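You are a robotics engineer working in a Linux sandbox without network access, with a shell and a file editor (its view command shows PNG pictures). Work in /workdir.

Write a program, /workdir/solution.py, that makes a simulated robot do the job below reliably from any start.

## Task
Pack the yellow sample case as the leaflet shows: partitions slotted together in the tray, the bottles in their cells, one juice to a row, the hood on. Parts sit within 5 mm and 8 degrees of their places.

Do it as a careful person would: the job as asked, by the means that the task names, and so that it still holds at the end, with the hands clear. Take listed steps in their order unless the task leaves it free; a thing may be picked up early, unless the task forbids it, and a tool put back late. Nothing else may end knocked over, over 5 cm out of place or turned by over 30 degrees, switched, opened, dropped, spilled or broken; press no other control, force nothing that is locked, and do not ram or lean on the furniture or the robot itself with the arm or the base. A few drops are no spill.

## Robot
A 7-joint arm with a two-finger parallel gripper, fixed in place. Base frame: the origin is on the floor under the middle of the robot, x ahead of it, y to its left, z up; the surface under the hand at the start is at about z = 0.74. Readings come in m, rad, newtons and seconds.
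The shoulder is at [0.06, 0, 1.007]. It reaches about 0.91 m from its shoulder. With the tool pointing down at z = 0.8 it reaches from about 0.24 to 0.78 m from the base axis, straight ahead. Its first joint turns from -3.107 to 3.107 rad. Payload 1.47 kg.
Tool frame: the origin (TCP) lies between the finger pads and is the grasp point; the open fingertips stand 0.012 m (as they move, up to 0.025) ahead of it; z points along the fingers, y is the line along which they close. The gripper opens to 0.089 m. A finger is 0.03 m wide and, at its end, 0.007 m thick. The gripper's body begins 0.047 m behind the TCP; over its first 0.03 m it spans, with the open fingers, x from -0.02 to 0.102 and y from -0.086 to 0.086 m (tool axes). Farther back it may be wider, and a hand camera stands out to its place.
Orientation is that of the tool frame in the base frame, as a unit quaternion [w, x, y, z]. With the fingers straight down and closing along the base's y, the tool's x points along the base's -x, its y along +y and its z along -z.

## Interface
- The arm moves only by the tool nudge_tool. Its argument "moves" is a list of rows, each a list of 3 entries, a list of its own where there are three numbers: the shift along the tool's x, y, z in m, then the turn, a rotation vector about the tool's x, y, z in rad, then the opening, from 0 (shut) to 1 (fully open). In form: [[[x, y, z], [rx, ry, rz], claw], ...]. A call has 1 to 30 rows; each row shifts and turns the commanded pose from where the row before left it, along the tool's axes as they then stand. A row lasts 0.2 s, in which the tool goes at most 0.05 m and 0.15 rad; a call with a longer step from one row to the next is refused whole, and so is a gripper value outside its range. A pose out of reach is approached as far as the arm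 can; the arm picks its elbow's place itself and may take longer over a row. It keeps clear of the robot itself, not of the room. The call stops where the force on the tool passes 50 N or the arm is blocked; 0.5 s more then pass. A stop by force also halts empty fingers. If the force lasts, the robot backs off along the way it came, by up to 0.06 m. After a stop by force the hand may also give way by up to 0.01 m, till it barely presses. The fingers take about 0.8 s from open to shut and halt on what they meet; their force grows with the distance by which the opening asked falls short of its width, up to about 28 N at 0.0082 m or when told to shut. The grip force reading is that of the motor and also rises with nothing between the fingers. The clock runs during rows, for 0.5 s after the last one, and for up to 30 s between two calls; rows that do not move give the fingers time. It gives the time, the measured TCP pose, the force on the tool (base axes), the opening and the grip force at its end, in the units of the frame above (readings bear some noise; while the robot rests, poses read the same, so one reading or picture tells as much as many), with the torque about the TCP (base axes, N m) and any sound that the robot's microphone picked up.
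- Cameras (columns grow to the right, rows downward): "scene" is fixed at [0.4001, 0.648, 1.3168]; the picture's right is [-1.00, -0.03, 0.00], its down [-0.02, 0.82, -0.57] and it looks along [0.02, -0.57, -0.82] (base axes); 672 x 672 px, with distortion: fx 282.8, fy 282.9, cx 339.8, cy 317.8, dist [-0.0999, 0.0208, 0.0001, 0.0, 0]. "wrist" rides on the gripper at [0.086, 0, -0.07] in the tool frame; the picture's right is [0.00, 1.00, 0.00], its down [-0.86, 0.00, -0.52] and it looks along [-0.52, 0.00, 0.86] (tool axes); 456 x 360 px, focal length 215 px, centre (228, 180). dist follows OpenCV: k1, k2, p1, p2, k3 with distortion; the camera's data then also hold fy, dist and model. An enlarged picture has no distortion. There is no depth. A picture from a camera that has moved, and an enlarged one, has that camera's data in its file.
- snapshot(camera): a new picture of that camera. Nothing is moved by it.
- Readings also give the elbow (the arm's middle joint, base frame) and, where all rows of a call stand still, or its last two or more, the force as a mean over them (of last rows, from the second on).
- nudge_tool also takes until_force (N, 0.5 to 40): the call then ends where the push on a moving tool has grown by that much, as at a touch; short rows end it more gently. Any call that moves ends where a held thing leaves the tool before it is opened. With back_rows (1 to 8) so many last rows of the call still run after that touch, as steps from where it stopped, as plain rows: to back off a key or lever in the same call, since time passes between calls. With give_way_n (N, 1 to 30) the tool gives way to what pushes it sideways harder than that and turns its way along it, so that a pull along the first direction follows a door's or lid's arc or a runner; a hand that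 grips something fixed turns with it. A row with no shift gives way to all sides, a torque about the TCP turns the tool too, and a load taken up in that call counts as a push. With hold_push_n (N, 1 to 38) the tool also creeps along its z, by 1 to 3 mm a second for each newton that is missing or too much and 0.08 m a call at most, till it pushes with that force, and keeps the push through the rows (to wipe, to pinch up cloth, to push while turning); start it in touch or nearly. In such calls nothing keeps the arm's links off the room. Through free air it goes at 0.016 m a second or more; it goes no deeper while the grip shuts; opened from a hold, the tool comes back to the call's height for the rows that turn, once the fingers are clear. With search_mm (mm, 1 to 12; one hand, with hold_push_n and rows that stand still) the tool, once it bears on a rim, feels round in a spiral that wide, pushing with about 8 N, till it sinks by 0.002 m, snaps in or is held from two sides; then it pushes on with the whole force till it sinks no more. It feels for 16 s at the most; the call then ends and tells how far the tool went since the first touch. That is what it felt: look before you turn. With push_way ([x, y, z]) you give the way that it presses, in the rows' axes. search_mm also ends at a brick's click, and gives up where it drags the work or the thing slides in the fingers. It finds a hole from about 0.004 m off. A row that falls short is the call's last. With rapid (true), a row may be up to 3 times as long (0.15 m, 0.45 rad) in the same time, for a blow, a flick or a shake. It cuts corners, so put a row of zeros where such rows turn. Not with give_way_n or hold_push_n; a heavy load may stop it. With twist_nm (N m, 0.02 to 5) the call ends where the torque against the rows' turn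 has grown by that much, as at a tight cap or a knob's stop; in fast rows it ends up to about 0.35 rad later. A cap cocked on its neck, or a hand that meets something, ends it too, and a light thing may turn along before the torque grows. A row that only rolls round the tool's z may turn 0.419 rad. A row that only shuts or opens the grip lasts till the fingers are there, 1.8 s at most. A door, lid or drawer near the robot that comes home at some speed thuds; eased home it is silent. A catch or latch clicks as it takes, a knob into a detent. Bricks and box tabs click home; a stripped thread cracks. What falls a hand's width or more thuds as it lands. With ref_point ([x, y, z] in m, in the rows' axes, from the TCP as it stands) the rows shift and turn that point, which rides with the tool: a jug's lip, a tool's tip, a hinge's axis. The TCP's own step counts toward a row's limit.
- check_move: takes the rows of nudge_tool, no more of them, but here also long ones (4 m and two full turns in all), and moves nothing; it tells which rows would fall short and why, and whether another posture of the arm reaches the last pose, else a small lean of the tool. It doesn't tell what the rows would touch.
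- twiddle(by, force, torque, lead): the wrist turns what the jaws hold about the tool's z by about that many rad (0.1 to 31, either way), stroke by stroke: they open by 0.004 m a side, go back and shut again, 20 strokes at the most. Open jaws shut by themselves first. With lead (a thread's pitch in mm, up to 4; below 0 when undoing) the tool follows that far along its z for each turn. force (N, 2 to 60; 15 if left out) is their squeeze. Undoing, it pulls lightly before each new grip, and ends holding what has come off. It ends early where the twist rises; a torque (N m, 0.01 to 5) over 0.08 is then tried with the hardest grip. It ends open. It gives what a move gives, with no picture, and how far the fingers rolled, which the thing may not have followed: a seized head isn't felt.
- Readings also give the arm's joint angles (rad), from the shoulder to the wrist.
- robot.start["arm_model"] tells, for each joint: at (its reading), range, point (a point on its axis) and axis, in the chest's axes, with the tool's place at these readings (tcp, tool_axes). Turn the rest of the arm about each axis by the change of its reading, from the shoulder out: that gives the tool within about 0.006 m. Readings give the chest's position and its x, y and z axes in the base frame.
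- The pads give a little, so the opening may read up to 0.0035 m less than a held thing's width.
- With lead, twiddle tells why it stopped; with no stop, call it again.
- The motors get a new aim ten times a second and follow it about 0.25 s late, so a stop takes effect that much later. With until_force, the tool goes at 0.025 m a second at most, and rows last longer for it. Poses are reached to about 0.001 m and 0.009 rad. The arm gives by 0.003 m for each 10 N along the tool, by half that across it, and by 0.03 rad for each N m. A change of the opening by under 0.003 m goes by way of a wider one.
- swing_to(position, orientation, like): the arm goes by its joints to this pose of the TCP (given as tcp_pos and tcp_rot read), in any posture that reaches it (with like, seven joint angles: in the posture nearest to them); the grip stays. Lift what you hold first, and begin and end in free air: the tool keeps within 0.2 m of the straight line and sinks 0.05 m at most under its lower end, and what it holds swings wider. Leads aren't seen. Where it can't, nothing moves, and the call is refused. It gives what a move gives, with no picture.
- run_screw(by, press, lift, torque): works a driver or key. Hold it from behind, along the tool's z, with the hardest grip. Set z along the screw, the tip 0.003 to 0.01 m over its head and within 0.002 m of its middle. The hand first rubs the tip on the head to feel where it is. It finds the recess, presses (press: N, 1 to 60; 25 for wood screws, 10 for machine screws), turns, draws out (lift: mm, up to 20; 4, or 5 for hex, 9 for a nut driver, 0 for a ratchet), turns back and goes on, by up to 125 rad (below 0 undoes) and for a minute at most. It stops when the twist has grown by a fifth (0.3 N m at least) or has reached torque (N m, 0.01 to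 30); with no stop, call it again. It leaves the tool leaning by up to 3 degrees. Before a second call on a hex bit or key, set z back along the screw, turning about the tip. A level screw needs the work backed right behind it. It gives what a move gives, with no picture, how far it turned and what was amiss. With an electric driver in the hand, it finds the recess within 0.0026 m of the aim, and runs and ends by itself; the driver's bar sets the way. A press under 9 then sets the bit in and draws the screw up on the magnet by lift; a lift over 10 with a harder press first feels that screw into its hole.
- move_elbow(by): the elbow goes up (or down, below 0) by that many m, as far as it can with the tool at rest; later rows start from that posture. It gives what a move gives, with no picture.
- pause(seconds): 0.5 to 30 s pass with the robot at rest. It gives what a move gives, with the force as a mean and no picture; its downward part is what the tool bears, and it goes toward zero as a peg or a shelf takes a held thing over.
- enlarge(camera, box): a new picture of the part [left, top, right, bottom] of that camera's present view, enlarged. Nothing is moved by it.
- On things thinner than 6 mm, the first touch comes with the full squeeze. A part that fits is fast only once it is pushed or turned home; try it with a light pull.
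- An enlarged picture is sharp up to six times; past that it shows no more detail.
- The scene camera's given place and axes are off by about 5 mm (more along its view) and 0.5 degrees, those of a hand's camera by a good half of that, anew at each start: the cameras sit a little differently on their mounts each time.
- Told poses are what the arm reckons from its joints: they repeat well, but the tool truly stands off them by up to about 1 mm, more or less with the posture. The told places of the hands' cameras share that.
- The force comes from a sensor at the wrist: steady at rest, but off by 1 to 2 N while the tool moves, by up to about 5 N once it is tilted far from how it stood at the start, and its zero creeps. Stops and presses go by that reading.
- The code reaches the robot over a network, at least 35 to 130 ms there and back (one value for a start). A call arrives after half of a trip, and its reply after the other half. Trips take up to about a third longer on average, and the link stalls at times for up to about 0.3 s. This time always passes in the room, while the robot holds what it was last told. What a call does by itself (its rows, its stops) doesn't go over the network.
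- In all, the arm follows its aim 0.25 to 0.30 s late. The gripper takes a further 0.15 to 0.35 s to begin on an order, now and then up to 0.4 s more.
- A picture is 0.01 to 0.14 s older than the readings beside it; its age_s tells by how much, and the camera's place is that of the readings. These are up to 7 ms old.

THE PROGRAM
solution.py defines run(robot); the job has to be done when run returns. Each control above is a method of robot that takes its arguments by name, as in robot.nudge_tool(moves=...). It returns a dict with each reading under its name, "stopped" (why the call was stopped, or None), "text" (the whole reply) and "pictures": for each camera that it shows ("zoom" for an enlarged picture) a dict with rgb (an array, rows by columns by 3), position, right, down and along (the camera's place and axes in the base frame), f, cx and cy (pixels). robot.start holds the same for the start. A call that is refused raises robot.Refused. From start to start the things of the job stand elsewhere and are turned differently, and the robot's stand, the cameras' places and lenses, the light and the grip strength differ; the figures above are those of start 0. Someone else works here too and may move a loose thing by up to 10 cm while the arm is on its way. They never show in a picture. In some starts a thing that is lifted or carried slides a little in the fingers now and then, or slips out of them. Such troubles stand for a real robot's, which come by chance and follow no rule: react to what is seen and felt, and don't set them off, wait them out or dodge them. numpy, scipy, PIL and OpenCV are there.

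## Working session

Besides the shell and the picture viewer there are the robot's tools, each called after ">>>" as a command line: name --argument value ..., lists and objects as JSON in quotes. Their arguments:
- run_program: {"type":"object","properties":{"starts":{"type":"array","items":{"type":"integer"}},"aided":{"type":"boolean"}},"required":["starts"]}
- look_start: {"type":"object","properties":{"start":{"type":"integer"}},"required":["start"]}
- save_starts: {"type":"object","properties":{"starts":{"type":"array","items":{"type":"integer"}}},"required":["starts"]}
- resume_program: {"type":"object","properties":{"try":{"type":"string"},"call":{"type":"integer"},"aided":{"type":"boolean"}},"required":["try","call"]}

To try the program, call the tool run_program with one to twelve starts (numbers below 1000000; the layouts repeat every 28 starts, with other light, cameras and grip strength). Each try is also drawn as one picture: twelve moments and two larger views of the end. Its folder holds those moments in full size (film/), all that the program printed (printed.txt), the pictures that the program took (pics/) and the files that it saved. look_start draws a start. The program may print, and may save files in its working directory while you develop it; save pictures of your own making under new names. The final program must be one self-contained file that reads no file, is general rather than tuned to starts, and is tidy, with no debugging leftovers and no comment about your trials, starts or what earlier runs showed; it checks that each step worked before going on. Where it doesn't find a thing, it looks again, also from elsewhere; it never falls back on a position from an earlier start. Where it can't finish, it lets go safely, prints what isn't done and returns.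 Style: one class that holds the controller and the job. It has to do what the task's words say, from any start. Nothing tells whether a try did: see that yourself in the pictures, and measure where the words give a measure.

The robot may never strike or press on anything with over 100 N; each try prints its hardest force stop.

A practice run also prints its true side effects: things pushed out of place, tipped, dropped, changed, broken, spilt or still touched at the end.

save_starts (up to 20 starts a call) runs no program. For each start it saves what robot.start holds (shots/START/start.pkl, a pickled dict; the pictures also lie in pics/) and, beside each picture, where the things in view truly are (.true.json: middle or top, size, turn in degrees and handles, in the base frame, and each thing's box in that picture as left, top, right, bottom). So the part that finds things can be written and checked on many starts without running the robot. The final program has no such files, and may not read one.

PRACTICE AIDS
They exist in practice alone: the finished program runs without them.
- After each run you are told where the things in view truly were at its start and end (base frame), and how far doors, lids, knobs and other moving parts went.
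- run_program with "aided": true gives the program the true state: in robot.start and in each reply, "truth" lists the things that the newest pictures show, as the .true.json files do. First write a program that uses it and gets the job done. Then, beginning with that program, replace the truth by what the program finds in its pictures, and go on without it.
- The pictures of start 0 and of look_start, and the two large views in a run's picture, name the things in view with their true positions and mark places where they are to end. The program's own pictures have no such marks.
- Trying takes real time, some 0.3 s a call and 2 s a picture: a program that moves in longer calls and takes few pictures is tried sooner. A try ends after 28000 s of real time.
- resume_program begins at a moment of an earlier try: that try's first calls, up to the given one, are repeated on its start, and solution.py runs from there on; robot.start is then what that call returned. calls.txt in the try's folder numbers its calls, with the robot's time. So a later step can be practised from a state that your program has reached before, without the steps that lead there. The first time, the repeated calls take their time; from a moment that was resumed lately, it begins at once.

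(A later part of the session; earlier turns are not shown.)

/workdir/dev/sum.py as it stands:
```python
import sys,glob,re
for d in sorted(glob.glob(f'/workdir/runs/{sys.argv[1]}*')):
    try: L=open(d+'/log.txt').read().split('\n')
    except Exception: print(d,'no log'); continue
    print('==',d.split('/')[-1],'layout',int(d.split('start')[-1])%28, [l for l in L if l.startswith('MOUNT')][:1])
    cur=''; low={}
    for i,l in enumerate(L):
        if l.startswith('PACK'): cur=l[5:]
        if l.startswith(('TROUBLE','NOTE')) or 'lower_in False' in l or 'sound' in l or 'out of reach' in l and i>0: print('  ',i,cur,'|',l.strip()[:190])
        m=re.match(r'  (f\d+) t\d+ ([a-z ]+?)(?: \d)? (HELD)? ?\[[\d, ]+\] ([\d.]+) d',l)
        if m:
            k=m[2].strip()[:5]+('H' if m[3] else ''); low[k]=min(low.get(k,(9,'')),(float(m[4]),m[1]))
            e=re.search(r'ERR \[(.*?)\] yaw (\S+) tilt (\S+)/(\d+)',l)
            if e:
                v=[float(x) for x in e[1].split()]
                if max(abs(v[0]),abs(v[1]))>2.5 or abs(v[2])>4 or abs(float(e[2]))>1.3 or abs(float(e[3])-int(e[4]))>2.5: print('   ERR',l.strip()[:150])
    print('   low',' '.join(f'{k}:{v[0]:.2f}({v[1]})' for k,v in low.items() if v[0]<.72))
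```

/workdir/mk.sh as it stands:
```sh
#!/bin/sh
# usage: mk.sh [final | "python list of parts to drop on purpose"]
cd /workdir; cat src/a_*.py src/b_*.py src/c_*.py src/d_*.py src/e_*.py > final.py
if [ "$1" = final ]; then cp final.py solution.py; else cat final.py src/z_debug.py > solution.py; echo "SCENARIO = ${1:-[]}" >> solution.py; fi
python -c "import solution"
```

View /workdir/runs/019_start103/film.png

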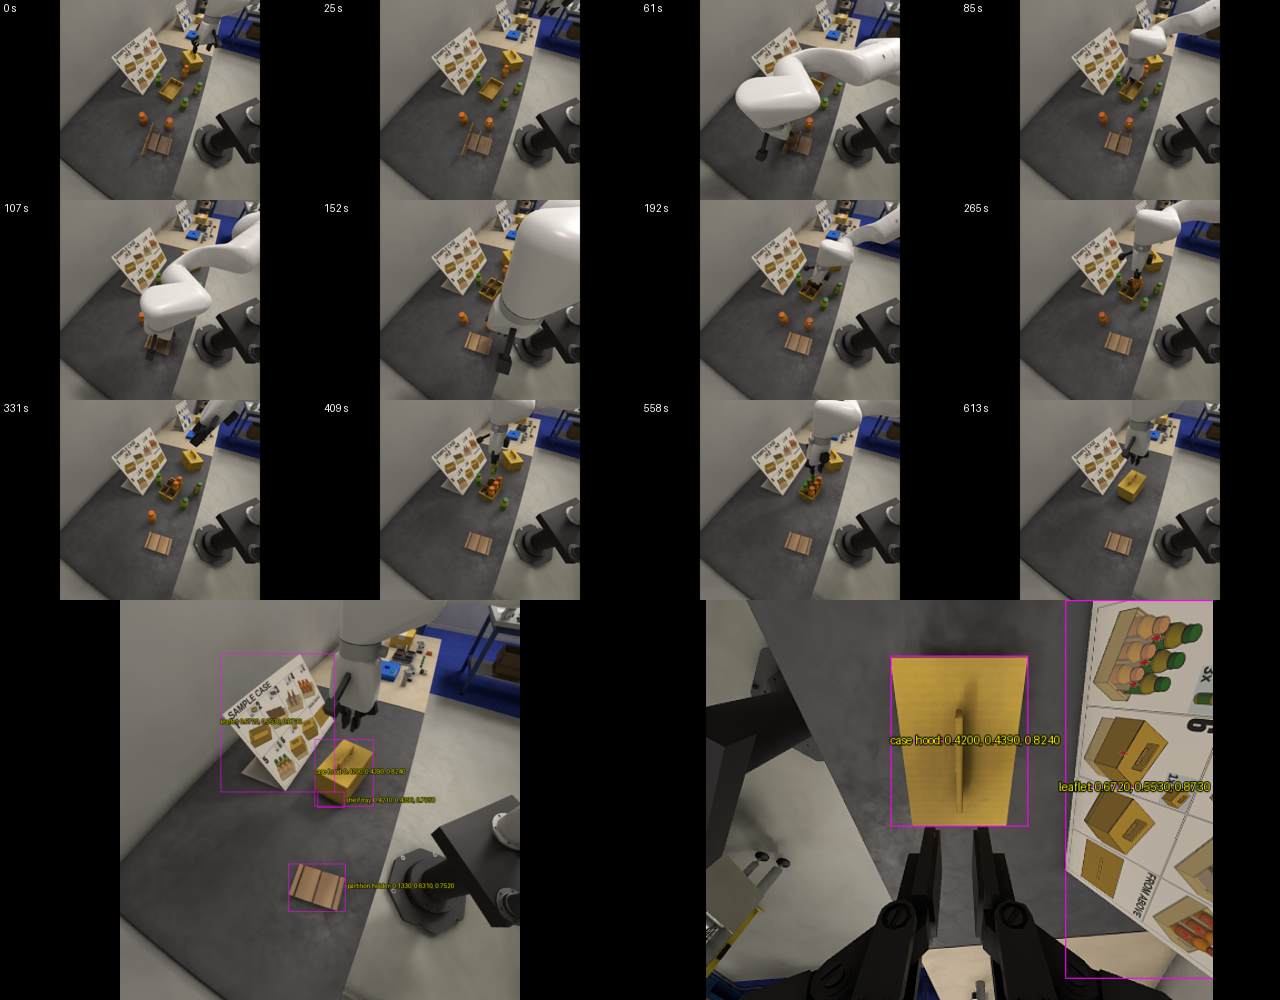

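```bash
cd /workdir; sed -n 66,82p runs/019_start103/log.txt | cut -c1-260; echo; sed -n 70,90p runs/019_start113/log.txt | cut -c1-260; echo; sed -n 13,40p runs/019_start109/log.txt | cut -c1-220; ./mk.sh "['long partition','short partition 1','orange bottle 1','apple bottle 1']"
```

```text
  lower_in True left 0.3 [0.1 0.  0.1]
  f45 t280 tray  [43] 0.88 d [0.1 0.3 0. ] [0. 0. 0.] ERR [-0.2  0.7  0. ] yaw 0.3 tilt 0.0/0
  f46 t280 orange bottle 2  [43] 0.89 d [ 0.4 -2.5  0.5] [-1.5 -0.6  0. ] ERR [-0.1 -1.1  0.5] yaw 0.0 tilt 1.6/0
PACK orange bottle 3 t280
  f47 t288 orange bottle 3  [44] 0.86 d [-4.8  3.8  0. ] [0. 0. 0.] ERR [ 0.1 -0.5  0. ] yaw 0.0 tilt 0.0/0
   grasp orange bottle 3 slant 0 roll 0.00 stretch 0.633 w 28.5 F 27.7 z 853.0 [0.1 0.  0.1]
  f48 t307 orange bottle 3 HELD [45] 0.36 d [ 18.   -2.7 -24.1] [-0.8 -7.9 -0. ] ERR [  9.4 -13.3 -18.1] yaw 0.0 tilt 8.0/15
NOTE set_down orange bottle 3 [308.1 605.1 740. ] tilt 0 slant 0
   t315 ['stopped in row 8: the force on the tool changed by'] [308.4 604.3 863.9] [0.  0.  0.5]
TROUBLE t320 the orange bottle 3 has shifted too far in the fingers ['put_in', 'put_in', 'aim']
SURVEY e1 [46, 47, 48, 49, 50] y92 y53 b89 g59 g14 g57 g14 g50 g0 o95 o6 table 399 45.5
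   tray [424, 440, 765] t0 h128; holde [131, 633, 752] t0 h-38; orang [265, 627, 796] t0 h-57; apple [347, 288, 796] t0 h107; apple [509, 501, 796] t0 h74; apple [276, 423, 796] t0 h29; hood [625, 172, 806] t0 h175
PACK orange bottle 3 t338
  f49 t348 orange bottle 3  [51] 0.94 d [ 4.8 -2.4  0. ] [ 0.  0. -0.] ERR [ 0.3 -0.2  0. ] yaw 0.0 tilt 0.0/0
   grasp orange bottle 3 slant 0 roll 0.00 stretch 0.586 w 27.6 F 27.9 z 855.6 [0.  0.1 0. ]
  f50 t365 orange bottle 3 HELD [52] 0.84 d [0.2 0.4 0.1] [ 0.7 -0.2 -0. ] ERR [-0.2 -1.1  0.1] yaw 0.0 tilt 0.8/0
  f51 t365 tray  [52] 0.91 d [0.9 2.8 0. ] [ 0.   0.  -1.4] ERR [ 0.3 -0.   0. ] yaw 0.1 tilt 0.0/0

PACK orange bottle 2 t271
  f48 t277 orange bottle 2  [45] 0.91 d [ 4.6 -3.8  0. ] [0. 0. 0.] ERR [-0.3 -0.4  0. ] yaw 0.0 tilt 0.0/0
   grasp orange bottle 2 slant 0 roll 0.00 stretch 0.489 w 27.6 F 23.2 z 855.3 [-0.8  0.5 -0.5]
  f49 t293 orange bottle 2 HELD [46] 0.87 d [  1.4   0.2 -18.5] [ 0.  -0.2  0. ] ERR [0.7 1.1 0.1] yaw 0.0 tilt 0.3/0
  f50 t293 tray  [46] 0.94 d [ 0.1 -0.5  0. ] [ 0.   0.  -0.2] ERR [1.1 0.  0. ] yaw -0.4 tilt 0.0/0
  f51 t295 orange bottle 2 HELD [47] 0.79 d [-0.2 -0.  -0.1] [-0.1  0.1  0. ] ERR [0.9 0.4 0.7] yaw 0.0 tilt 0.2/0
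  f52 t295 tray  [47] 0.92 d [ 0.  -0.1  0. ] [0. 0. 0.] ERR [ 1.1 -0.1  0. ] yaw -0.3 tilt 0.0/0
   t307 ['stopped in row 8: the held thing left the tool; th'] [332.8 487.7 883.9] [-0.8  0.5 -0.8]
TROUBLE t307 the orange bottle 2 slipped out of the fingers ['put_in', 'put_in', 'lower_in', 'lower_in', 'feel', 'follow', 'send']
SURVEY e2 [48, 49, 50, 51, 52, 53] y90 y48 b78 g58 g0 g57 g0 g57 g0 o86 o14 o24 o14 table 399 45.3
   tray [353, 503, 765] t0 h127; holde [139, 721, 752] t0 h-41; orang [334, 491, 796] t0 h-94; orang [199, 486, 796] t0 h130; apple [182, 566, 796] t0 h-140; apple [310, 670, 796] t0 h66; apple [325, 374, 796] t0 h117; hood [599, 269, 806] t0 h-3
PACK orange bottle 2 t331
  f53 t342 orange bottle 2  [54] 0.80 d [ 3.8 -0.   0. ] [ 0.  0. -0.] ERR [ 1.6 -0.4 -3. ] yaw 0.0 tilt 0.0/0
PACK orange bottle 3 t342
  f54 t348 orange bottle 3  [55] 0.89 d [-0.3 -0.6  0. ] [ 0.  0. -0.] ERR [1.1 0.3 0. ] yaw 0.0 tilt 0.0/0
   grasp orange bottle 3 slant 0 roll 0.00 stretch 0.440 w 27.6 F 22.8 z 855.1 [-0.8  0.4  0. ]
  f55 t363 orange bottle 3 HELD [56] 0.83 d [ 0.3 -0.4 -0.8] [-0.3 -0.1  0. ] ERR [ 0.1  0.4 -0.5] yaw 0.0 tilt 0.4/0
  f56 t363 tray  [56] 0.97 d [1.5 0.4 0. ] [0.  0.  0.3] ERR [1.4 0.2 0. ] yaw -0.4 tilt 0.0/0
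  f57 t365 orange bottle 3 HELD [57] 0.83 d [0.1 0.1 0.1] [0.  0.1 0. ] ERR [ 0.4  0.6 -0.4] yaw 0.0 tilt 0.2/0
  f58 t365 tray  [57] 0.91 d [ 0.2 -0.   0. ] [ 0.  0. -0.] ERR [1.6 0.2 0. ] yaw -0.4 tilt 0.0/0
   t380 ['stopped in row 5: the force on the tool changed by'] [303.3 526.8 858.8] [-1.   0.2 -0.5]

  f7 t71 short partition 1  [11, 12] 0.91 d [-0.1  0.1  0.1] [-2.1  0.  -0. ] ERR [0.7 0.3 0.1] yaw -0.2 tilt 2.1/2
  f8 t71 short partition 2  [11, 12] 0.92 d [ 0.  -0.3  0.2] [-2.2  0.  -0.1] ERR [0.3 0.7 0.2] yaw -0.2 tilt 2.2/2
  f9 t71 long partition  [11, 12] 0.92 d [-0.1  0.1  0.2] [-2.2  0.1 -0.1] ERR [0.4 0.9 0.2] yaw -0.2 tilt 2.2/2
NOTE ease e1 long partition t71
  f10 t83 orange bottle 2  [13] 0.83 d [-1.   3.7  0. ] [0. 0. 0.] ERR [0.3 0.3 0. ] yaw 0.0 tilt 0.0/0
   grasp orange bottle 2 slant 0 roll 0.00 stretch 0.601 w 27.6 F 27.8 z 854.7 [-0.1  0.3  2.3]
NOTE set_down orange bottle 2 [418.1 494.2 740. ] tilt 0 slant 0
   t101 ['stopped in row 10: the force on the tool changed b'] [417.5 493.4 854.8] [ 0.1  0.4 -0.1]
  f11 t114 holder  [14, 15] 0.91 d [-0.   0.1  0. ] [0.  0.  0.1] ERR [0.1 1.  0. ] yaw -0.0 tilt 0.0/0
  f12 t114 short partition 1  [14, 15] 0.93 d [-0.  -0.2  0.1] [-2.3 -0.1 -0. ] ERR [0.7 0.2 0. ] yaw -0.1 tilt 2.3/2
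  f13 t114 short partition 2  [14, 15] 0.87 d [ 0.  -0.6  0.2] [-2.5  0.  -0.1] ERR [0.4 0.6 0.2] yaw -0.1 tilt 2.5/2
  f14 t114 long partition  [14, 15] 0.85 d [ 0.1 -0.2 -0.2] [-2.3  0.  -0.1] ERR [ 0.4  0.8 -0.2] yaw -0.1 tilt 2.3/2
NOTE ease e2 long partition t114
  f15 t123 holder  [16, 17] 0.88 d [-0.1  0.2  0. ] [ 0.   0.  -0.1] ERR [-0.   1.1  0. ] yaw -0.1 tilt 0.0/0
  f16 t123 long partition  [16, 17] 0.88 d [ 0.1  0.3 -0.3] [-2.1 -0.1 -0.2] ERR [ 0.3  1.3 -0.3] yaw -0.3 tilt 2.1/2
  f17 t123 short partition 1  [16, 17] 0.90 d [-0.1  0.1 -0.1] [-2.2 -0.  -0. ] ERR [ 0.6  0.7 -0.1] yaw -0.1 tilt 2.2/2
  f18 t123 short partition 2  [16, 17] 0.87 d [-0.3  0.1  0. ] [-2.2  0.  -0.1] ERR [-0.1  1.3  0.1] yaw -0.3 tilt 2.2/2
   grasp short partition 2 slant 0 roll 0.92 stretch 0.614 w 2.8 F 24.9 z 821.2 [ 0.1  0.1 -0.1]
  f19 t145 holder  [18, 19] 0.80 d [-2.2  0.5  0. ] [ 0.  0. -0.] ERR [0.3 1.  0. ] yaw -0.1 tilt 0.0/0
  f20 t145 short partition 1  [18, 19] 0.79 d [ 0.2 -0.2  0.1] [ 2.5 -0.  -0. ] ERR [0.7 0.1 0.1] yaw -0.2 tilt 2.5/3
  f21 t145 short partition 2  [18, 19] 0.87 d [ 1.9 -1.2  0.2] [-5.1  0.   0. ] ERR [0.1 0.2 0.1] yaw -0.1 tilt 5.1/5
  f22 t145 long partition  [18, 19] 0.74 d [0.1 0.4 0.1] [ 4.4 -0.   0. ] ERR [ 0.4  0.9 -0.1] yaw -0.1 tilt 4.4/5
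   grasp long partition slant 4 roll 0.90 stretch 0.635 w 2.8 F 25.1 z 821.5 [ 0.4  0.1 -0.1]
  f23 t166 long partition HELD [20, 21, 22] 0.83 d [-0.1 -0.6 -2.9] [ 0.3 -0.4  0. ] ERR [-0.6 -0.8 -3.1] yaw -0.0 tilt 0.6/0
  f24 t166 tray  [20, 21, 22] 0.95 d [ 0.3 -0.1  0. ] [ 0.   0.  -0.1] ERR [0.1 0.3 0. ] yaw -0.2 tilt 0.0/0
  f25 t170 long partition HELD [23, 24, 25] 0.88 d [ 0.2 -0.   2.8] [0.  0.3 0. ] ERR [-0.5 -1.3 -0.6] yaw -0.0 tilt 0.2/0
  f26 t170 tray  [23, 24, 25] 0.96 d [-0.4  0.6  0. ] [0.  0.  0.2] ERR [-0.3  0.9  0. ] yaw -0.0 tilt 0.0/0
   t181 ['stopped in row 6: the force on the tool changed by'] [490.  174.4 818.4] [-0.1  0.   0.5]
```

>>> run_program --starts '[114,115,116,117]' --aided true

```text
start 114: the program ran to its end; ended at 964 s after 657 calls; force stops 0; side effects: none; picture: runs/020_start114/film.png
truly, at the start (base frame, m): shelf tray middle [0.291, 0.499, 0.765], turned -42.0 degrees; long partition middle [0.129, 0.791, 0.786], turned -34.0 degrees; short partition middle [0.076, 0.711, 0.786], turned -34.0 degrees; short partition middle [0.102, 0.751, 0.786], turned -34.0 degrees; orange juice bottle middle [0.227, 0.621, 0.796], turned 168.0 degrees; orange juice bottle middle [0.247, 0.372, 0.796], turned 20.0 degrees; orange juice bottle middle [0.104, 0.603, 0.796], turned -86.0 degrees; apple juice bottle middle [0.375, 0.178, 0.796], turned 14.0 degrees; apple juice bottle middle [0.432, 0.454, 0.796], turned -95.0 degrees; apple juice bottle middle [0.373, 0.289, 0.796], turned 126.0 degrees; case hood middle [0.583, 0.286, 0.805], turned 121.0 degrees
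truly, at the end (base frame, m): shelf tray middle [0.289, 0.494, 0.765], turned -47.0 degrees; long partition middle [0.289, 0.494, 0.783], turned -47.0 degrees; short partition middle [0.273, 0.511, 0.783], turned -137.0 degrees; short partition middle [0.149, 0.655, 0.741], turned -139.0 degrees; orange juice bottle middle [0.227, 0.621, 0.796], turned 168.0 degrees; orange juice bottle middle [0.247, 0.372, 0.796], turned 20.0 degrees; orange juice bottle middle [0.104, 0.603, 0.796], turned -86.0 degrees; apple juice bottle middle [0.375, 0.178, 0.796], turned 14.0 degrees; apple juice bottle middle [0.432, 0.454, 0.796], turned -95.0 degrees; apple juice bottle middle [0.373, 0.289, 0.796], turned 126.0 degrees; case hood middle [0.583, 0.286, 0.805], turned 121.0 degrees; partition holder middle [0.051, 0.674, 0.752], turned -33.0 degrees
truly, parts that move: pump button slides from 0 (shut) to 4 (open) mm: -0 at the start, -0 to -0 on the way, -0 at the end
test drop; looking again
the long partition does not go in; looking again
test drop; looking again
the holder is not where it was; looking again
the holder is not where it was; looking again
the holder is not where it was; looking again
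the holder is not where it was; looking again
the holder is not where it was; looking again
the holder is not where it was; looking again
the holder is not where it was; looking again
the holder is not where it was; looking again
the holder is not where it was; looking again
the holder is not where it was; looking again
the holder is not where it was; looking again
the holder is not where it was; looking again
Not done: short partition 2, orange bottle 1, orange bottle 2, orange bottle 3, apple bottle 1, apple bottle 2, apple bottle 3, hood

start 115: the program ran to its end; ended at 56 s after 56 calls; force stops 0; side effects: none; picture: runs/020_start115/film.png
truly, at the start (base frame, m): shelf tray middle [0.458, 0.208, 0.765], turned -179.0 degrees; long partition middle [0.47, 0.419, 0.786], turned -81.0 degrees; short partition middle [0.375, 0.404, 0.786], turned -81.0 degrees; short partition middle [0.423, 0.412, 0.786], turned -81.0 degrees; orange juice bottle middle [0.599, 0.371, 0.796], turned 64.0 degrees; orange juice bottle middle [0.614, 0.173, 0.796], turned -7.0 degrees; orange juice bottle middle [0.492, 0.302, 0.796], turned 94.0 degrees; apple juice bottle middle [0.58, 0.078, 0.796], turned -84.0 degrees; apple juice bottle middle [0.336, 0.093, 0.796], turned -54.0 degrees; apple juice bottle middle [0.486, 0.058, 0.796], turned -79.0 degrees; case hood middle [0.431, -0.138, 0.805], turned 42.0 degrees; leaflet middle [0.8, 0.13, 0.873], turned -105.0 degrees
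truly, at the end (base frame, m): shelf tray middle [0.458, 0.208, 0.765], turned -179.0 degrees; long partition middle [0.47, 0.419, 0.786], turned -81.0 degrees; short partition middle [0.375, 0.404, 0.786], turned -81.0 degrees; short partition middle [0.423, 0.412, 0.786], turned -81.0 degrees; orange juice bottle middle [0.599, 0.371, 0.796], turned 64.0 degrees; orange juice bottle middle [0.614, 0.173, 0.796], turned -7.0 degrees; orange juice bottle middle [0.492, 0.302, 0.796], turned 94.0 degrees; apple juice bottle middle [0.58, 0.078, 0.796], turned -84.0 degrees; apple juice bottle middle [0.336, 0.093, 0.796], turned -54.0 degrees; apple juice bottle middle [0.486, 0.058, 0.796], turned -79.0 degrees; case hood middle [0.431, -0.138, 0.805], turned 42.0 degrees; partition holder middle [0.421, 0.411, 0.752], turned -81.0 degrees
the arm fell short of a pose; looking again
the arm fell short of a pose; looking again
the arm fell short of a pose; looking again
the arm fell short of a pose; looking again
the arm fell short of a pose; looking again
the arm fell short of a pose; looking again
the arm fell short of a pose; looking again
the arm fell short of a pose; looking again
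the arm fell short of a pose; looking again
the arm fell short of a pose; looking again
the arm fell short of a pose; looking again
the arm fell short of a pose; looking again
the arm fell short of a pose; looking again
the arm fell short of a pose; looking again
the arm fell short of a pose; looking again
Not done: long partition, short partition 1, short partition 2, orange bottle 1, orange bottle 2, orange bottle 3, apple bottle 1, apple bottle 2, apple bottle 3, hood

start 116: the program ran to its end; ended at 816 s after 523 calls; force stops 0; side effects: none; picture: runs/020_start116/film.png
truly, at the start (base frame, m): shelf tray middle [0.35, 0.48, 0.765], turned 46.0 degrees; long partition middle [0.043, 0.733, 0.786], turned -28.0 degrees; short partition middle [-0.002, 0.649, 0.786], turned -28.0 degrees; short partition middle [0.02, 0.691, 0.786], turned -28.0 degrees; orange juice bottle middle [0.169, 0.52, 0.796], turned 163.0 degrees; orange juice bottle middle [0.204, 0.589, 0.796], turned 37.0 degrees; orange juice bottle middle [0.201, 0.43, 0.796], turned 111.0 degrees; apple juice bottle middle [0.329, 0.259, 0.796], turned 67.0 degrees; apple juice bottle middle [0.267, 0.319, 0.796], turned -61.0 degrees; apple juice bottle middle [0.461, 0.306, 0.796], turned -68.0 degrees; case hood middle [0.466, 0.154, 0.805], turned -46.0 degrees
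truly, at the end (base frame, m): shelf tray middle [0.35, 0.48, 0.765], turned 46.0 degrees; long partition middle [0.331, 0.574, 0.776], turned -92.0 degrees; short partition middle [-0.002, 0.649, 0.786], turned -28.0 degrees; short partition middle [0.02, 0.691, 0.786], turned -28.0 degrees; orange juice bottle middle [0.169, 0.52, 0.796], turned 163.0 degrees; orange juice bottle middle [0.204, 0.589, 0.796], turned 37.0 degrees; orange juice bottle middle [0.201, 0.43, 0.796], turned 111.0 degrees; apple juice bottle middle [0.329, 0.259, 0.796], turned 67.0 degrees; apple juice bottle middle [0.267, 0.319, 0.796], turned -61.0 degrees; apple juice bottle middle [0.461, 0.306, 0.796], turned -68.0 degrees; case hood middle [0.466, 0.154, 0.805], turned -46.0 degrees; leaflet middle [0.476, 0.705, 0.873], turned -46.0 degrees; partition holder middle [0.02, 0.69, 0.752], turned -28.0 degrees
test drop; looking again
the long partition is not where it seemed to be; looking again
the long partition is not where it seemed to be; looking again
the long partition is not where it seemed to be; looking again
the long partition is not where it seemed to be; looking again
the long partition is not where it seemed to be; looking again
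the long partition is not where it seemed to be; looking again
the long partition is not where it seemed to be; looking again
the long partition is not where it seemed to be; looking again
the long partition is not where it seemed to be; looking again
the long partition is not where it seemed to be; looking again
the long partition is not where it seemed to be; looking again
the long partition is not where it seemed to be; looking again
the long partition is not where it seemed to be; looking again
the long partition is not where it seemed to be; looking again
Not done: long partition, short partition 1, short partition 2, orange bottle 1, orange bottle 2, orange bottle 3, apple bottle 1, apple bottle 2, apple bottle 3, hood

start 117: the program ran to its end; ended at 1178 s after 774 calls; force stops 0; side effects: none; picture: runs/020_start117/film.png
truly, at the start (base frame, m): shelf tray middle [0.32, 0.519, 0.765], turned -39.0 degrees; long partition middle [0.081, 0.714, 0.786], turned -56.0 degrees; short partition middle [0.001, 0.661, 0.786], turned -56.0 degrees; short partition middle [0.041, 0.687, 0.786], turned -56.0 degrees; orange juice bottle middle [0.272, 0.655, 0.796], turned 144.0 degrees; orange juice bottle middle [0.118, 0.493, 0.796], turned -19.0 degrees; orange juice bottle middle [0.391, 0.393, 0.796], turned -39.0 degrees; apple juice bottle middle [0.298, 0.336, 0.796], turned 40.0 degrees; apple juice bottle middle [0.449, 0.432, 0.796], turned 159.0 degrees; apple juice bottle middle [0.51, 0.342, 0.796], turned 44.0 degrees; case hood middle [0.518, 0.154, 0.805], turned -166.0 degrees
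truly, at the end (base frame, m): shelf tray middle [0.32, 0.517, 0.765], turned -39.0 degrees; long partition middle [0.319, 0.517, 0.783], turned -39.0 degrees; short partition middle [0.001, 0.661, 0.786], turned -56.0 degrees; short partition middle [0.025, 0.482, 0.741], turned 135.0 degrees; orange juice bottle middle [0.272, 0.655, 0.796], turned 143.0 degrees; orange juice bottle middle [0.17, 0.421, 0.796], turned -27.0 degrees; orange juice bottle middle [0.391, 0.393, 0.796], turned -39.0 degrees; apple juice bottle middle [0.298, 0.336, 0.796], turned 40.0 degrees; apple juice bottle middle [0.449, 0.432, 0.796], turned 159.0 degrees; apple juice bottle middle [0.51, 0.342, 0.796], turned 44.0 degrees; case hood middle [0.518, 0.154, 0.805], turned -166.0 degrees; partition holder middle [0.04, 0.686, 0.752], turned -56.0 degrees
test drop; looking again
test drop; looking again
the short partition 1 slipped out of the fingers; looking again
the arm fell short of a pose; looking again
the short partition 1 is not where it seemed to be; looking again
the short partition 1 is not where it seemed to be; looking again
the short partition 1 is not where it seemed to be; looking again
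the short partition 1 is not where it seemed to be; looking again
the short partition 1 is not where it seemed to be; looking again
the short partition 1 is not where it seemed to be; looking again
the short partition 1 is not where it seemed to be; looking again
the short partition 1 is not where it seemed to be; looking again
the short partition 1 is not where it seemed to be; looking again
the short partition 1 is not where it seemed to be; looking again
the short partition 1 is not where it seemed to be; looking again
Not done: short partition 1, short partition 2, orange bottle 1, orange bottle 2, orange bottle 3, apple bottle 1, apple bottle 2, apple bottle 3, hood
```

```bash
cd /workdir; head -30 runs/020_start115/log.txt | cut -c1-250; head -20 runs/020_start115/calls.txt | cut -c1-300; python dev/sum.py 020_start114 | head -30; python dev/sum.py 020_start116 | head -14; python dev/sum.py 020_start117 | head -40
```

```text
   t5 ['out of reach, approached as far as the arm can: ro'] [ 461.8  -34.8 1019.4] [ 0.  -0.1  0.1]
   t19 ['out of reach, approached as far as the arm can: ro'] [ 265.6  455.3 1150.5] [ 0.2 -0.3  0. ]
   t23 ['out of reach, approached as far as the arm can: ro'] [ 264.9  455.8 1150.1] [ 0.1 -0.1  0.2]
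   t28 ['out of reach, approached as far as the arm can: ro'] [ 262.4  457.3 1150.1] [-0.5 -0.1 -0.3]
   t32 ['out of reach, approached as far as the arm can: ro'] [ 262.1  457.7 1150.2] [ 0.  -0.2  0.1]
   t34 ['out of reach, approached as far as the arm can: ro'] [ 262.5  457.5 1150.3] [-0.1 -0.1  0. ]
   t36 ['out of reach, approached as far as the arm can: ro'] [ 262.5  457.5 1150.2] [-0.2  0.   0.1]
   t37 ['out of reach, approached as far as the arm can: ro'] [ 262.5  457.5 1150.3] [-0.4  0.  -0.2]
   t39 ['out of reach, approached as far as the arm can: ro'] [ 262.5  457.5 1150.2] [-0.2 -0.2  0. ]
   t40 ['out of reach, approached as far as the arm can: ro'] [ 262.5  457.5 1150.3] [-0.1  0.   0. ]
   t42 ['out of reach, approached as far as the arm can: ro'] [ 262.5  457.5 1150.3] [-0.1 -0.1  0. ]
   t44 ['out of reach, approached as far as the arm can: ro'] [ 262.5  457.5 1150.3] [0.  0.1 0.2]
   t48 ['out of reach, approached as far as the arm can: ro'] [ 265.2  456.  1150.1] [-0.2  0.1  0. ]
   t50 ['out of reach, approached as far as the arm can: ro'] [ 265.2  456.2 1150. ] [-0.1  0.   0. ]
   t54 ['out of reach, approached as far as the arm can: ro'] [ 263.9  456.4 1149.7] [ 0.1 -0.2  0. ]
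   t56 ['out of reach, approached as far as the arm can: ro'] [ 264.3  456.3 1149.7] [0. 0. 0.]
1 3.6 s nudge_tool
2 5.2 s move_elbow
3 6.0 s nudge_tool
4 10.4 s nudge_tool
5 11.4 s nudge_tool
6 11.5 s snapshot
7 13.3 s nudge_tool
8 14.3 s nudge_tool
9 14.4 s snapshot
10 16.3 s nudge_tool
11 17.3 s nudge_tool
12 17.4 s snapshot
13 19.3 s nudge_tool
14 20.1 s nudge_tool
15 21.1 s nudge_tool
16 22.1 s nudge_tool
17 22.2 s snapshot
18 23.2 s nudge_tool
19 24.0 s nudge_tool
20 25.2 s nudge_tool
== 020_start114 layout 2 ['MOUNT [-2.2 -1.   6.6] [2.  4.2 2.3]']
   15 long partition t47 | NOTE ease e1 long partition t58
   26 long partition t47 | NOTE test drop long partition [ 253.3  555.4 1015.7]
   27 long partition t47 | TROUBLE t109 test drop ['put_in']
   32 long partition t128 | NOTE stray e3 long partition [299, 530, 783] t78 h79 ERR [ 0.2  0.6 -0.1] yaw 0.0 tilt 77.6/78 f18
   33 long partition t128 | NOTE  grasp long partition slant 50 roll 0.55 stretch 0.605 w 2.7 F 22.0 z 837.6 [ 0.4 -0.8  2.4]
   ERR f19 t186 long partition HELD [23, 24, 25] 0.87 d [-2.3 -0.5 -3.5] [-0.3  1.5  0.4] ERR [-2.9  0.2 -0.4] yaw 0.8 tilt 1.6/1
   ERR f21 t189 long partition HELD [26, 27, 28] 0.88 d [-1.2 -0.2 -0.6] [-0.1  0.1  0.1] ERR [-3.2 -0.1 -1.4] yaw 0.2 tilt 0.4/0
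   39 long partition t128 | lower_in False left 41.6 [-0.3 -0.3  0.3]
   ERR f23 t201 long partition HELD [29, 30, 31] 0.86 d [-0.6 -0.  -0.2] [-0.   0.1  0. ] ERR [-4.7  0.1 -0.9] yaw 0.8 tilt 0.1/0
   43 long partition t128 | lower_in False left 42.2 [-0.4 -0.7  0.6]
   ERR f25 t213 long partition HELD [32, 33, 34] 0.89 d [0.4 0.  0. ] [ 0.  -0.2 -0. ] ERR [-3.7  0.  -0.9] yaw 0.4 tilt 0.3/0
   47 long partition t128 | lower_in False left 41.6 [-0.4 -0.8  0.5]
   ERR f27 t226 long partition HELD [35, 36, 37] 0.89 d [-0. -0.  0.] [-0. -0.  0.] ERR [-4.2 -0.3 -1.5] yaw 0.8 tilt 0.3/1
   50 long partition t128 | lower_in False left 43.2 [-0.8  0.2  2.5]
   51 long partition t128 | NOTE set_down long partition [524.7  96.1 757.1] tilt 32 slant 30
   52 long partition t128 | TROUBLE t248 the long partition does not go in ['put_in', 'put_in']
   57 long partition t282 | NOTE stray e5 long partition [533, 64, 743] t89 h-172 ERR [-0.5 -1.6 -0.1] yaw 0.0 tilt 89.2/90 f29
   58 long partition t282 | NOTE ease e6 long partition t304
   60 long partition t282 | NOTE  grasp long partition slant 0 roll 0.00 stretch 0.402 w 80.1 F 3.0 z 756.3 [-0.7 -0.2  3.7]
   61 long partition t282 | NOTE set_down long partition [495.4  71.8 741.5] tilt 90 slant 0
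   64 long partition t282 | NOTE stray e7 long partition [466, 44, 742] t90 h-45 ERR [ 0.1  0.7 -0.3] yaw 0.0 tilt 90.0/90 f30
   65 long partition t282 | NOTE  grasp long partition slant 65 roll -0.81 stretch 0.237 w 3.6 F 22.3 z 774.0 [-1.4 -0.5  3.2]
   79 short partition 1 t422 | NOTE test drop short partition 1 [ 219.7  562.1 1030.8]
   80 short partition 1 t422 | TROUBLE t449 test drop ['put_in']
   85 short partition 1 t472 | NOTE stray e9 short partition 1 [29, 637, 787] t7 h-33 ERR [-0.1 -0.4  0.6] yaw 0.2 tilt 6.7/6 f40
   ERR f47 t560 holder  [76, 77] 0.36 d [ -1.3 -18.5   0. ] [0.  0.  0.1] ERR [-22.1  22.2   0. ] yaw -89.9 tilt 0.0/0
   97 short partition 2 t550 | TROUBLE t560 the holder is not where it was ['fetch', 'locate', 'locate_in_rack']
   ERR f48 t596 holder  [83, 84] 0.14 d [ -5.  -10.6   0. ] [0.  0.  3.4] ERR [11.2 30.7  0. ] yaw -63.0 tilt 0.0/0
   102 short partition 2 t582 | TROUBLE t596 the holder is not where it was ['fetch', 'locate', 'locate_in_rack']
== 020_start116 layout 4 ['MOUNT [ 1.  -0.8  0.5] [ 1.9 -3.3 -1.7]']
   16 long partition t49 | NOTE test drop long partition [316.1 543.6 998.4]
   17 long partition t49 | TROUBLE t77 test drop ['put_in']
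   ERR f10 t123 long partition  [18, 19, 20] 0.17 d [0. 0. 0.] [0. 0. 0.] ERR [-13.9  -2.    4. ] yaw 0.0 tilt 0.0/72
   22 long partition t100 | NOTE stray e2 long partition [328, 560, 780] t0 h68 ERR [-13.9  -2.    4. ] yaw 0.0 tilt 0.0/72 f10
   23 long partition t100 | TROUBLE t123 the long partition is not where it seemed to be ['fetch', 'locate', 'locate_stray', 'locate_stray']
   ERR f11 t176 long partition  [27, 28, 29] 0.20 d [0. 0. 0.] [ 0.  0. -0.] ERR [-15.3  -1.9   4. ] yaw 0.0 tilt 0.0/72
   28 long partition t153 | NOTE stray e4 long partition [330, 559, 780] t0 h78 ERR [-15.3  -1.9   4. ] yaw 0.0 tilt 0.0/72 f11
   29 long partition t153 | TROUBLE t176 the long partition is not where it seemed to be ['fetch', 'locate', 'locate_stray', 'locate_stray']
   ERR f12 t229 long partition  [36, 37, 38] 0.18 d [0. 0. 0.] [ 0.  0. -0.] ERR [ 6.9 -3.7  4. ] yaw 0.0 tilt 0.0/72
   34 long partition t206 | NOTE stray e6 long partition [326, 568, 780] t0 h-106 ERR [ 6.9 -3.7  4. ] yaw 0.0 tilt 0.0/72 f12
   35 long partition t206 | TROUBLE t229 the long partition is not where it seemed to be ['fetch', 'locate', 'locate_stray', 'locate_stray']
   ERR f13 t280 long partition  [44, 45, 46] 0.23 d [-0.  0.  0.] [0. 0. 0.] ERR [ 1.9 -2.4  4. ] yaw 0.0 tilt 0.0/72
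   40 long partition t258 | NOTE stray e8 long partition [328, 573, 780] t0 h-102 ERR [ 1.9 -2.4  4. ] yaw 0.0 tilt 0.0/72 f13
== 020_start117 layout 5 ['MOUNT [2.3 1.6 3.2] [-0.2 -2.8 -2.5]']
   16 long partition t48 | NOTE test drop long partition [ 239.2  618.  1003.8]
   17 long partition t48 | TROUBLE t75 test drop ['put_in']
   22 long partition t98 | NOTE stray e2 long partition [239, 619, 778] t16 h87 ERR [ 0.5 -1.2 -0.2] yaw 0.1 tilt 16.0/16 f10
   ERR f11 t148 long partition HELD [20, 21, 22] 0.80 d [ 1.  -0.5  4.3] [0.  1.4 0. ] ERR [ 2.2 -0.3  4.2] yaw 0.6 tilt 1.2/0
   ERR f13 t151 long partition HELD [23, 24, 25] 0.80 d [-1.1  0.   0. ] [0.  0.7 0. ] ERR [ 1.8 -1.2  4.5] yaw -0.0 tilt 0.8/2
   29 long partition t98 | lower_in False left 22.8 [ 0.  -0.1  1.2]
   40 short partition 1 t178 | NOTE test drop short partition 1 [126.6 652.2 992.5]
   41 short partition 1 t178 | TROUBLE t202 test drop ['put_in']
   46 short partition 1 t223 | NOTE stray e4 short partition 1 [151, 572, 786] t90 h-1 ERR [-0.1  1.  -0.3] yaw 0.0 tilt 89.9/90 f22
   47 short partition 1 t223 | NOTE ease e5 short partition 1 t247
   50 short partition 1 t223 | NOTE set_down orange bottle 2 [170.9 421.6 740. ] tilt 0 slant 0
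   53 short partition 1 t223 | NOTE stray e6 short partition 1 [151, 572, 786] t90 h-19 ERR [-0.4  0.8 -0.3] yaw 0.0 tilt 90.0/90 f24
   54 short partition 1 t223 | NOTE ease e7 short partition 1 t299
   57 short partition 1 t223 | NOTE set_down orange bottle 2 [170.9 421.6 740. ] tilt 0 slant 0
   60 short partition 1 t223 | NOTE stray e8 short partition 1 [151, 571, 787] t90 h90 ERR [-0.5  1.1  0.2] yaw 0.0 tilt 90.1/90 f26
   61 short partition 1 t223 | NOTE ease e9 short partition 1 t349
   64 short partition 1 t223 | NOTE set_down orange bottle 2 [170.9 421.6 740. ] tilt 0 slant 0
   67 short partition 1 t223 | NOTE stray e10 short partition 1 [151, 572, 786] t90 h105 ERR [-0.4  1.  -0.1] yaw 0.0 tilt 90.3/90 f28
   68 short partition 1 t223 | NOTE ease e11 short partition 1 t398
   71 short partition 1 t223 | NOTE set_down orange bottle 2 [170.9 421.6 740. ] tilt 0 slant 0
   74 short partition 1 t223 | NOTE stray e12 short partition 1 [151, 571, 786] t90 h101 ERR [-0.1  1.   0.1] yaw 0.0 tilt 90.4/90 f30
   75 short partition 1 t223 | NOTE ease e13 short partition 1 t448
   78 short partition 1 t223 | NOTE set_down orange bottle 2 [170.9 421.6 740. ] tilt 0 slant 0
   81 short partition 1 t223 | NOTE stray e14 short partition 1 [151, 571, 786] t90 h-76 ERR [ 0.2 -0.9 -0.1] yaw 0.0 tilt 90.2/90 f32
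   82 short partition 1 t223 | NOTE ease e15 short partition 1 t498
   84 short partition 1 t223 | TROUBLE t519 the short partition 1 slipped out of the fingers ['fetch', 'ease', 'ease', 'lift', 'rise', 'line', 'follow', 'send']
   89 short partition 1 t541 | NOTE stray e17 short partition 1 [199, 594, 742] t90 h24 ERR [ 1.2  1.3 -0.8] yaw 0.0 tilt 90.1/90 f33
   90 short partition 1 t541 | NOTE ease e18 short partition 1 t565
   92 short partition 1 t541 | NOTE  grasp short partition 1 slant 0 roll -0.97 stretch 0.515 w 80.1 F 2.6 z 755.9 [ 0.2 -0.7  2.9]
   93 short partition 1 t541 | NOTE set_down short partition 1 [ 53.3 510.  741.5] tilt 90 slant 0
   96 short partition 1 t541 | NOTE stray e19 short partition 1 [25, 482, 743] t91 h-45 ERR [-0.1  2.1 -0.6] yaw 0.0 tilt 91.1/90 f34
   97 short partition 1 t541 | t633 ['out of reach, approached as far as the arm can: ro'] [  -4.8  425.5 1010.2] [0.1 0.  0.4]
   98 short partition 1 t541 | TROUBLE t633 the arm fell short of a pose ['fetch', 'take', 'go', 'travel', 'follow']
   ERR f35 t678 short partition 1  [79, 80, 81] 0.18 d [0. 0. 0.] [0. 0. 0.] ERR [-0.9 -2.2 39. ] yaw 0.0 tilt 0.0/90
   103 short partition 1 t654 | NOTE stray e21 short partition 1 [26, 484, 780] t0 h174 ERR [-0.9 -2.2 39. ] yaw 0.0 tilt 0.0/90 f35
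   104 short partition 1 t654 | TROUBLE t678 the short partition 1 is not where it seemed to be ['fetch', 'locate', 'locate_stray', 'locate_stray']
   ERR f36 t728 short partition 1  [88, 89, 90] 0.18 d [0. 0. 0.] [ 0.  0. -0.] ERR [ 0.8  3.1 39. ] yaw 0.0 tilt 0.0/90
   109 short partition 1 t705 | NOTE stray e23 short partition 1 [26, 485, 780] t0 h-6 ERR [ 0.8  3.1 39. ] yaw 0.0 tilt 0.0/90 f36
   110 short partition 1 t705 | TROUBLE t728 the short partition 1 is not where it seemed to be ['fetch', 'locate', 'locate_stray', 'locate_stray']
```

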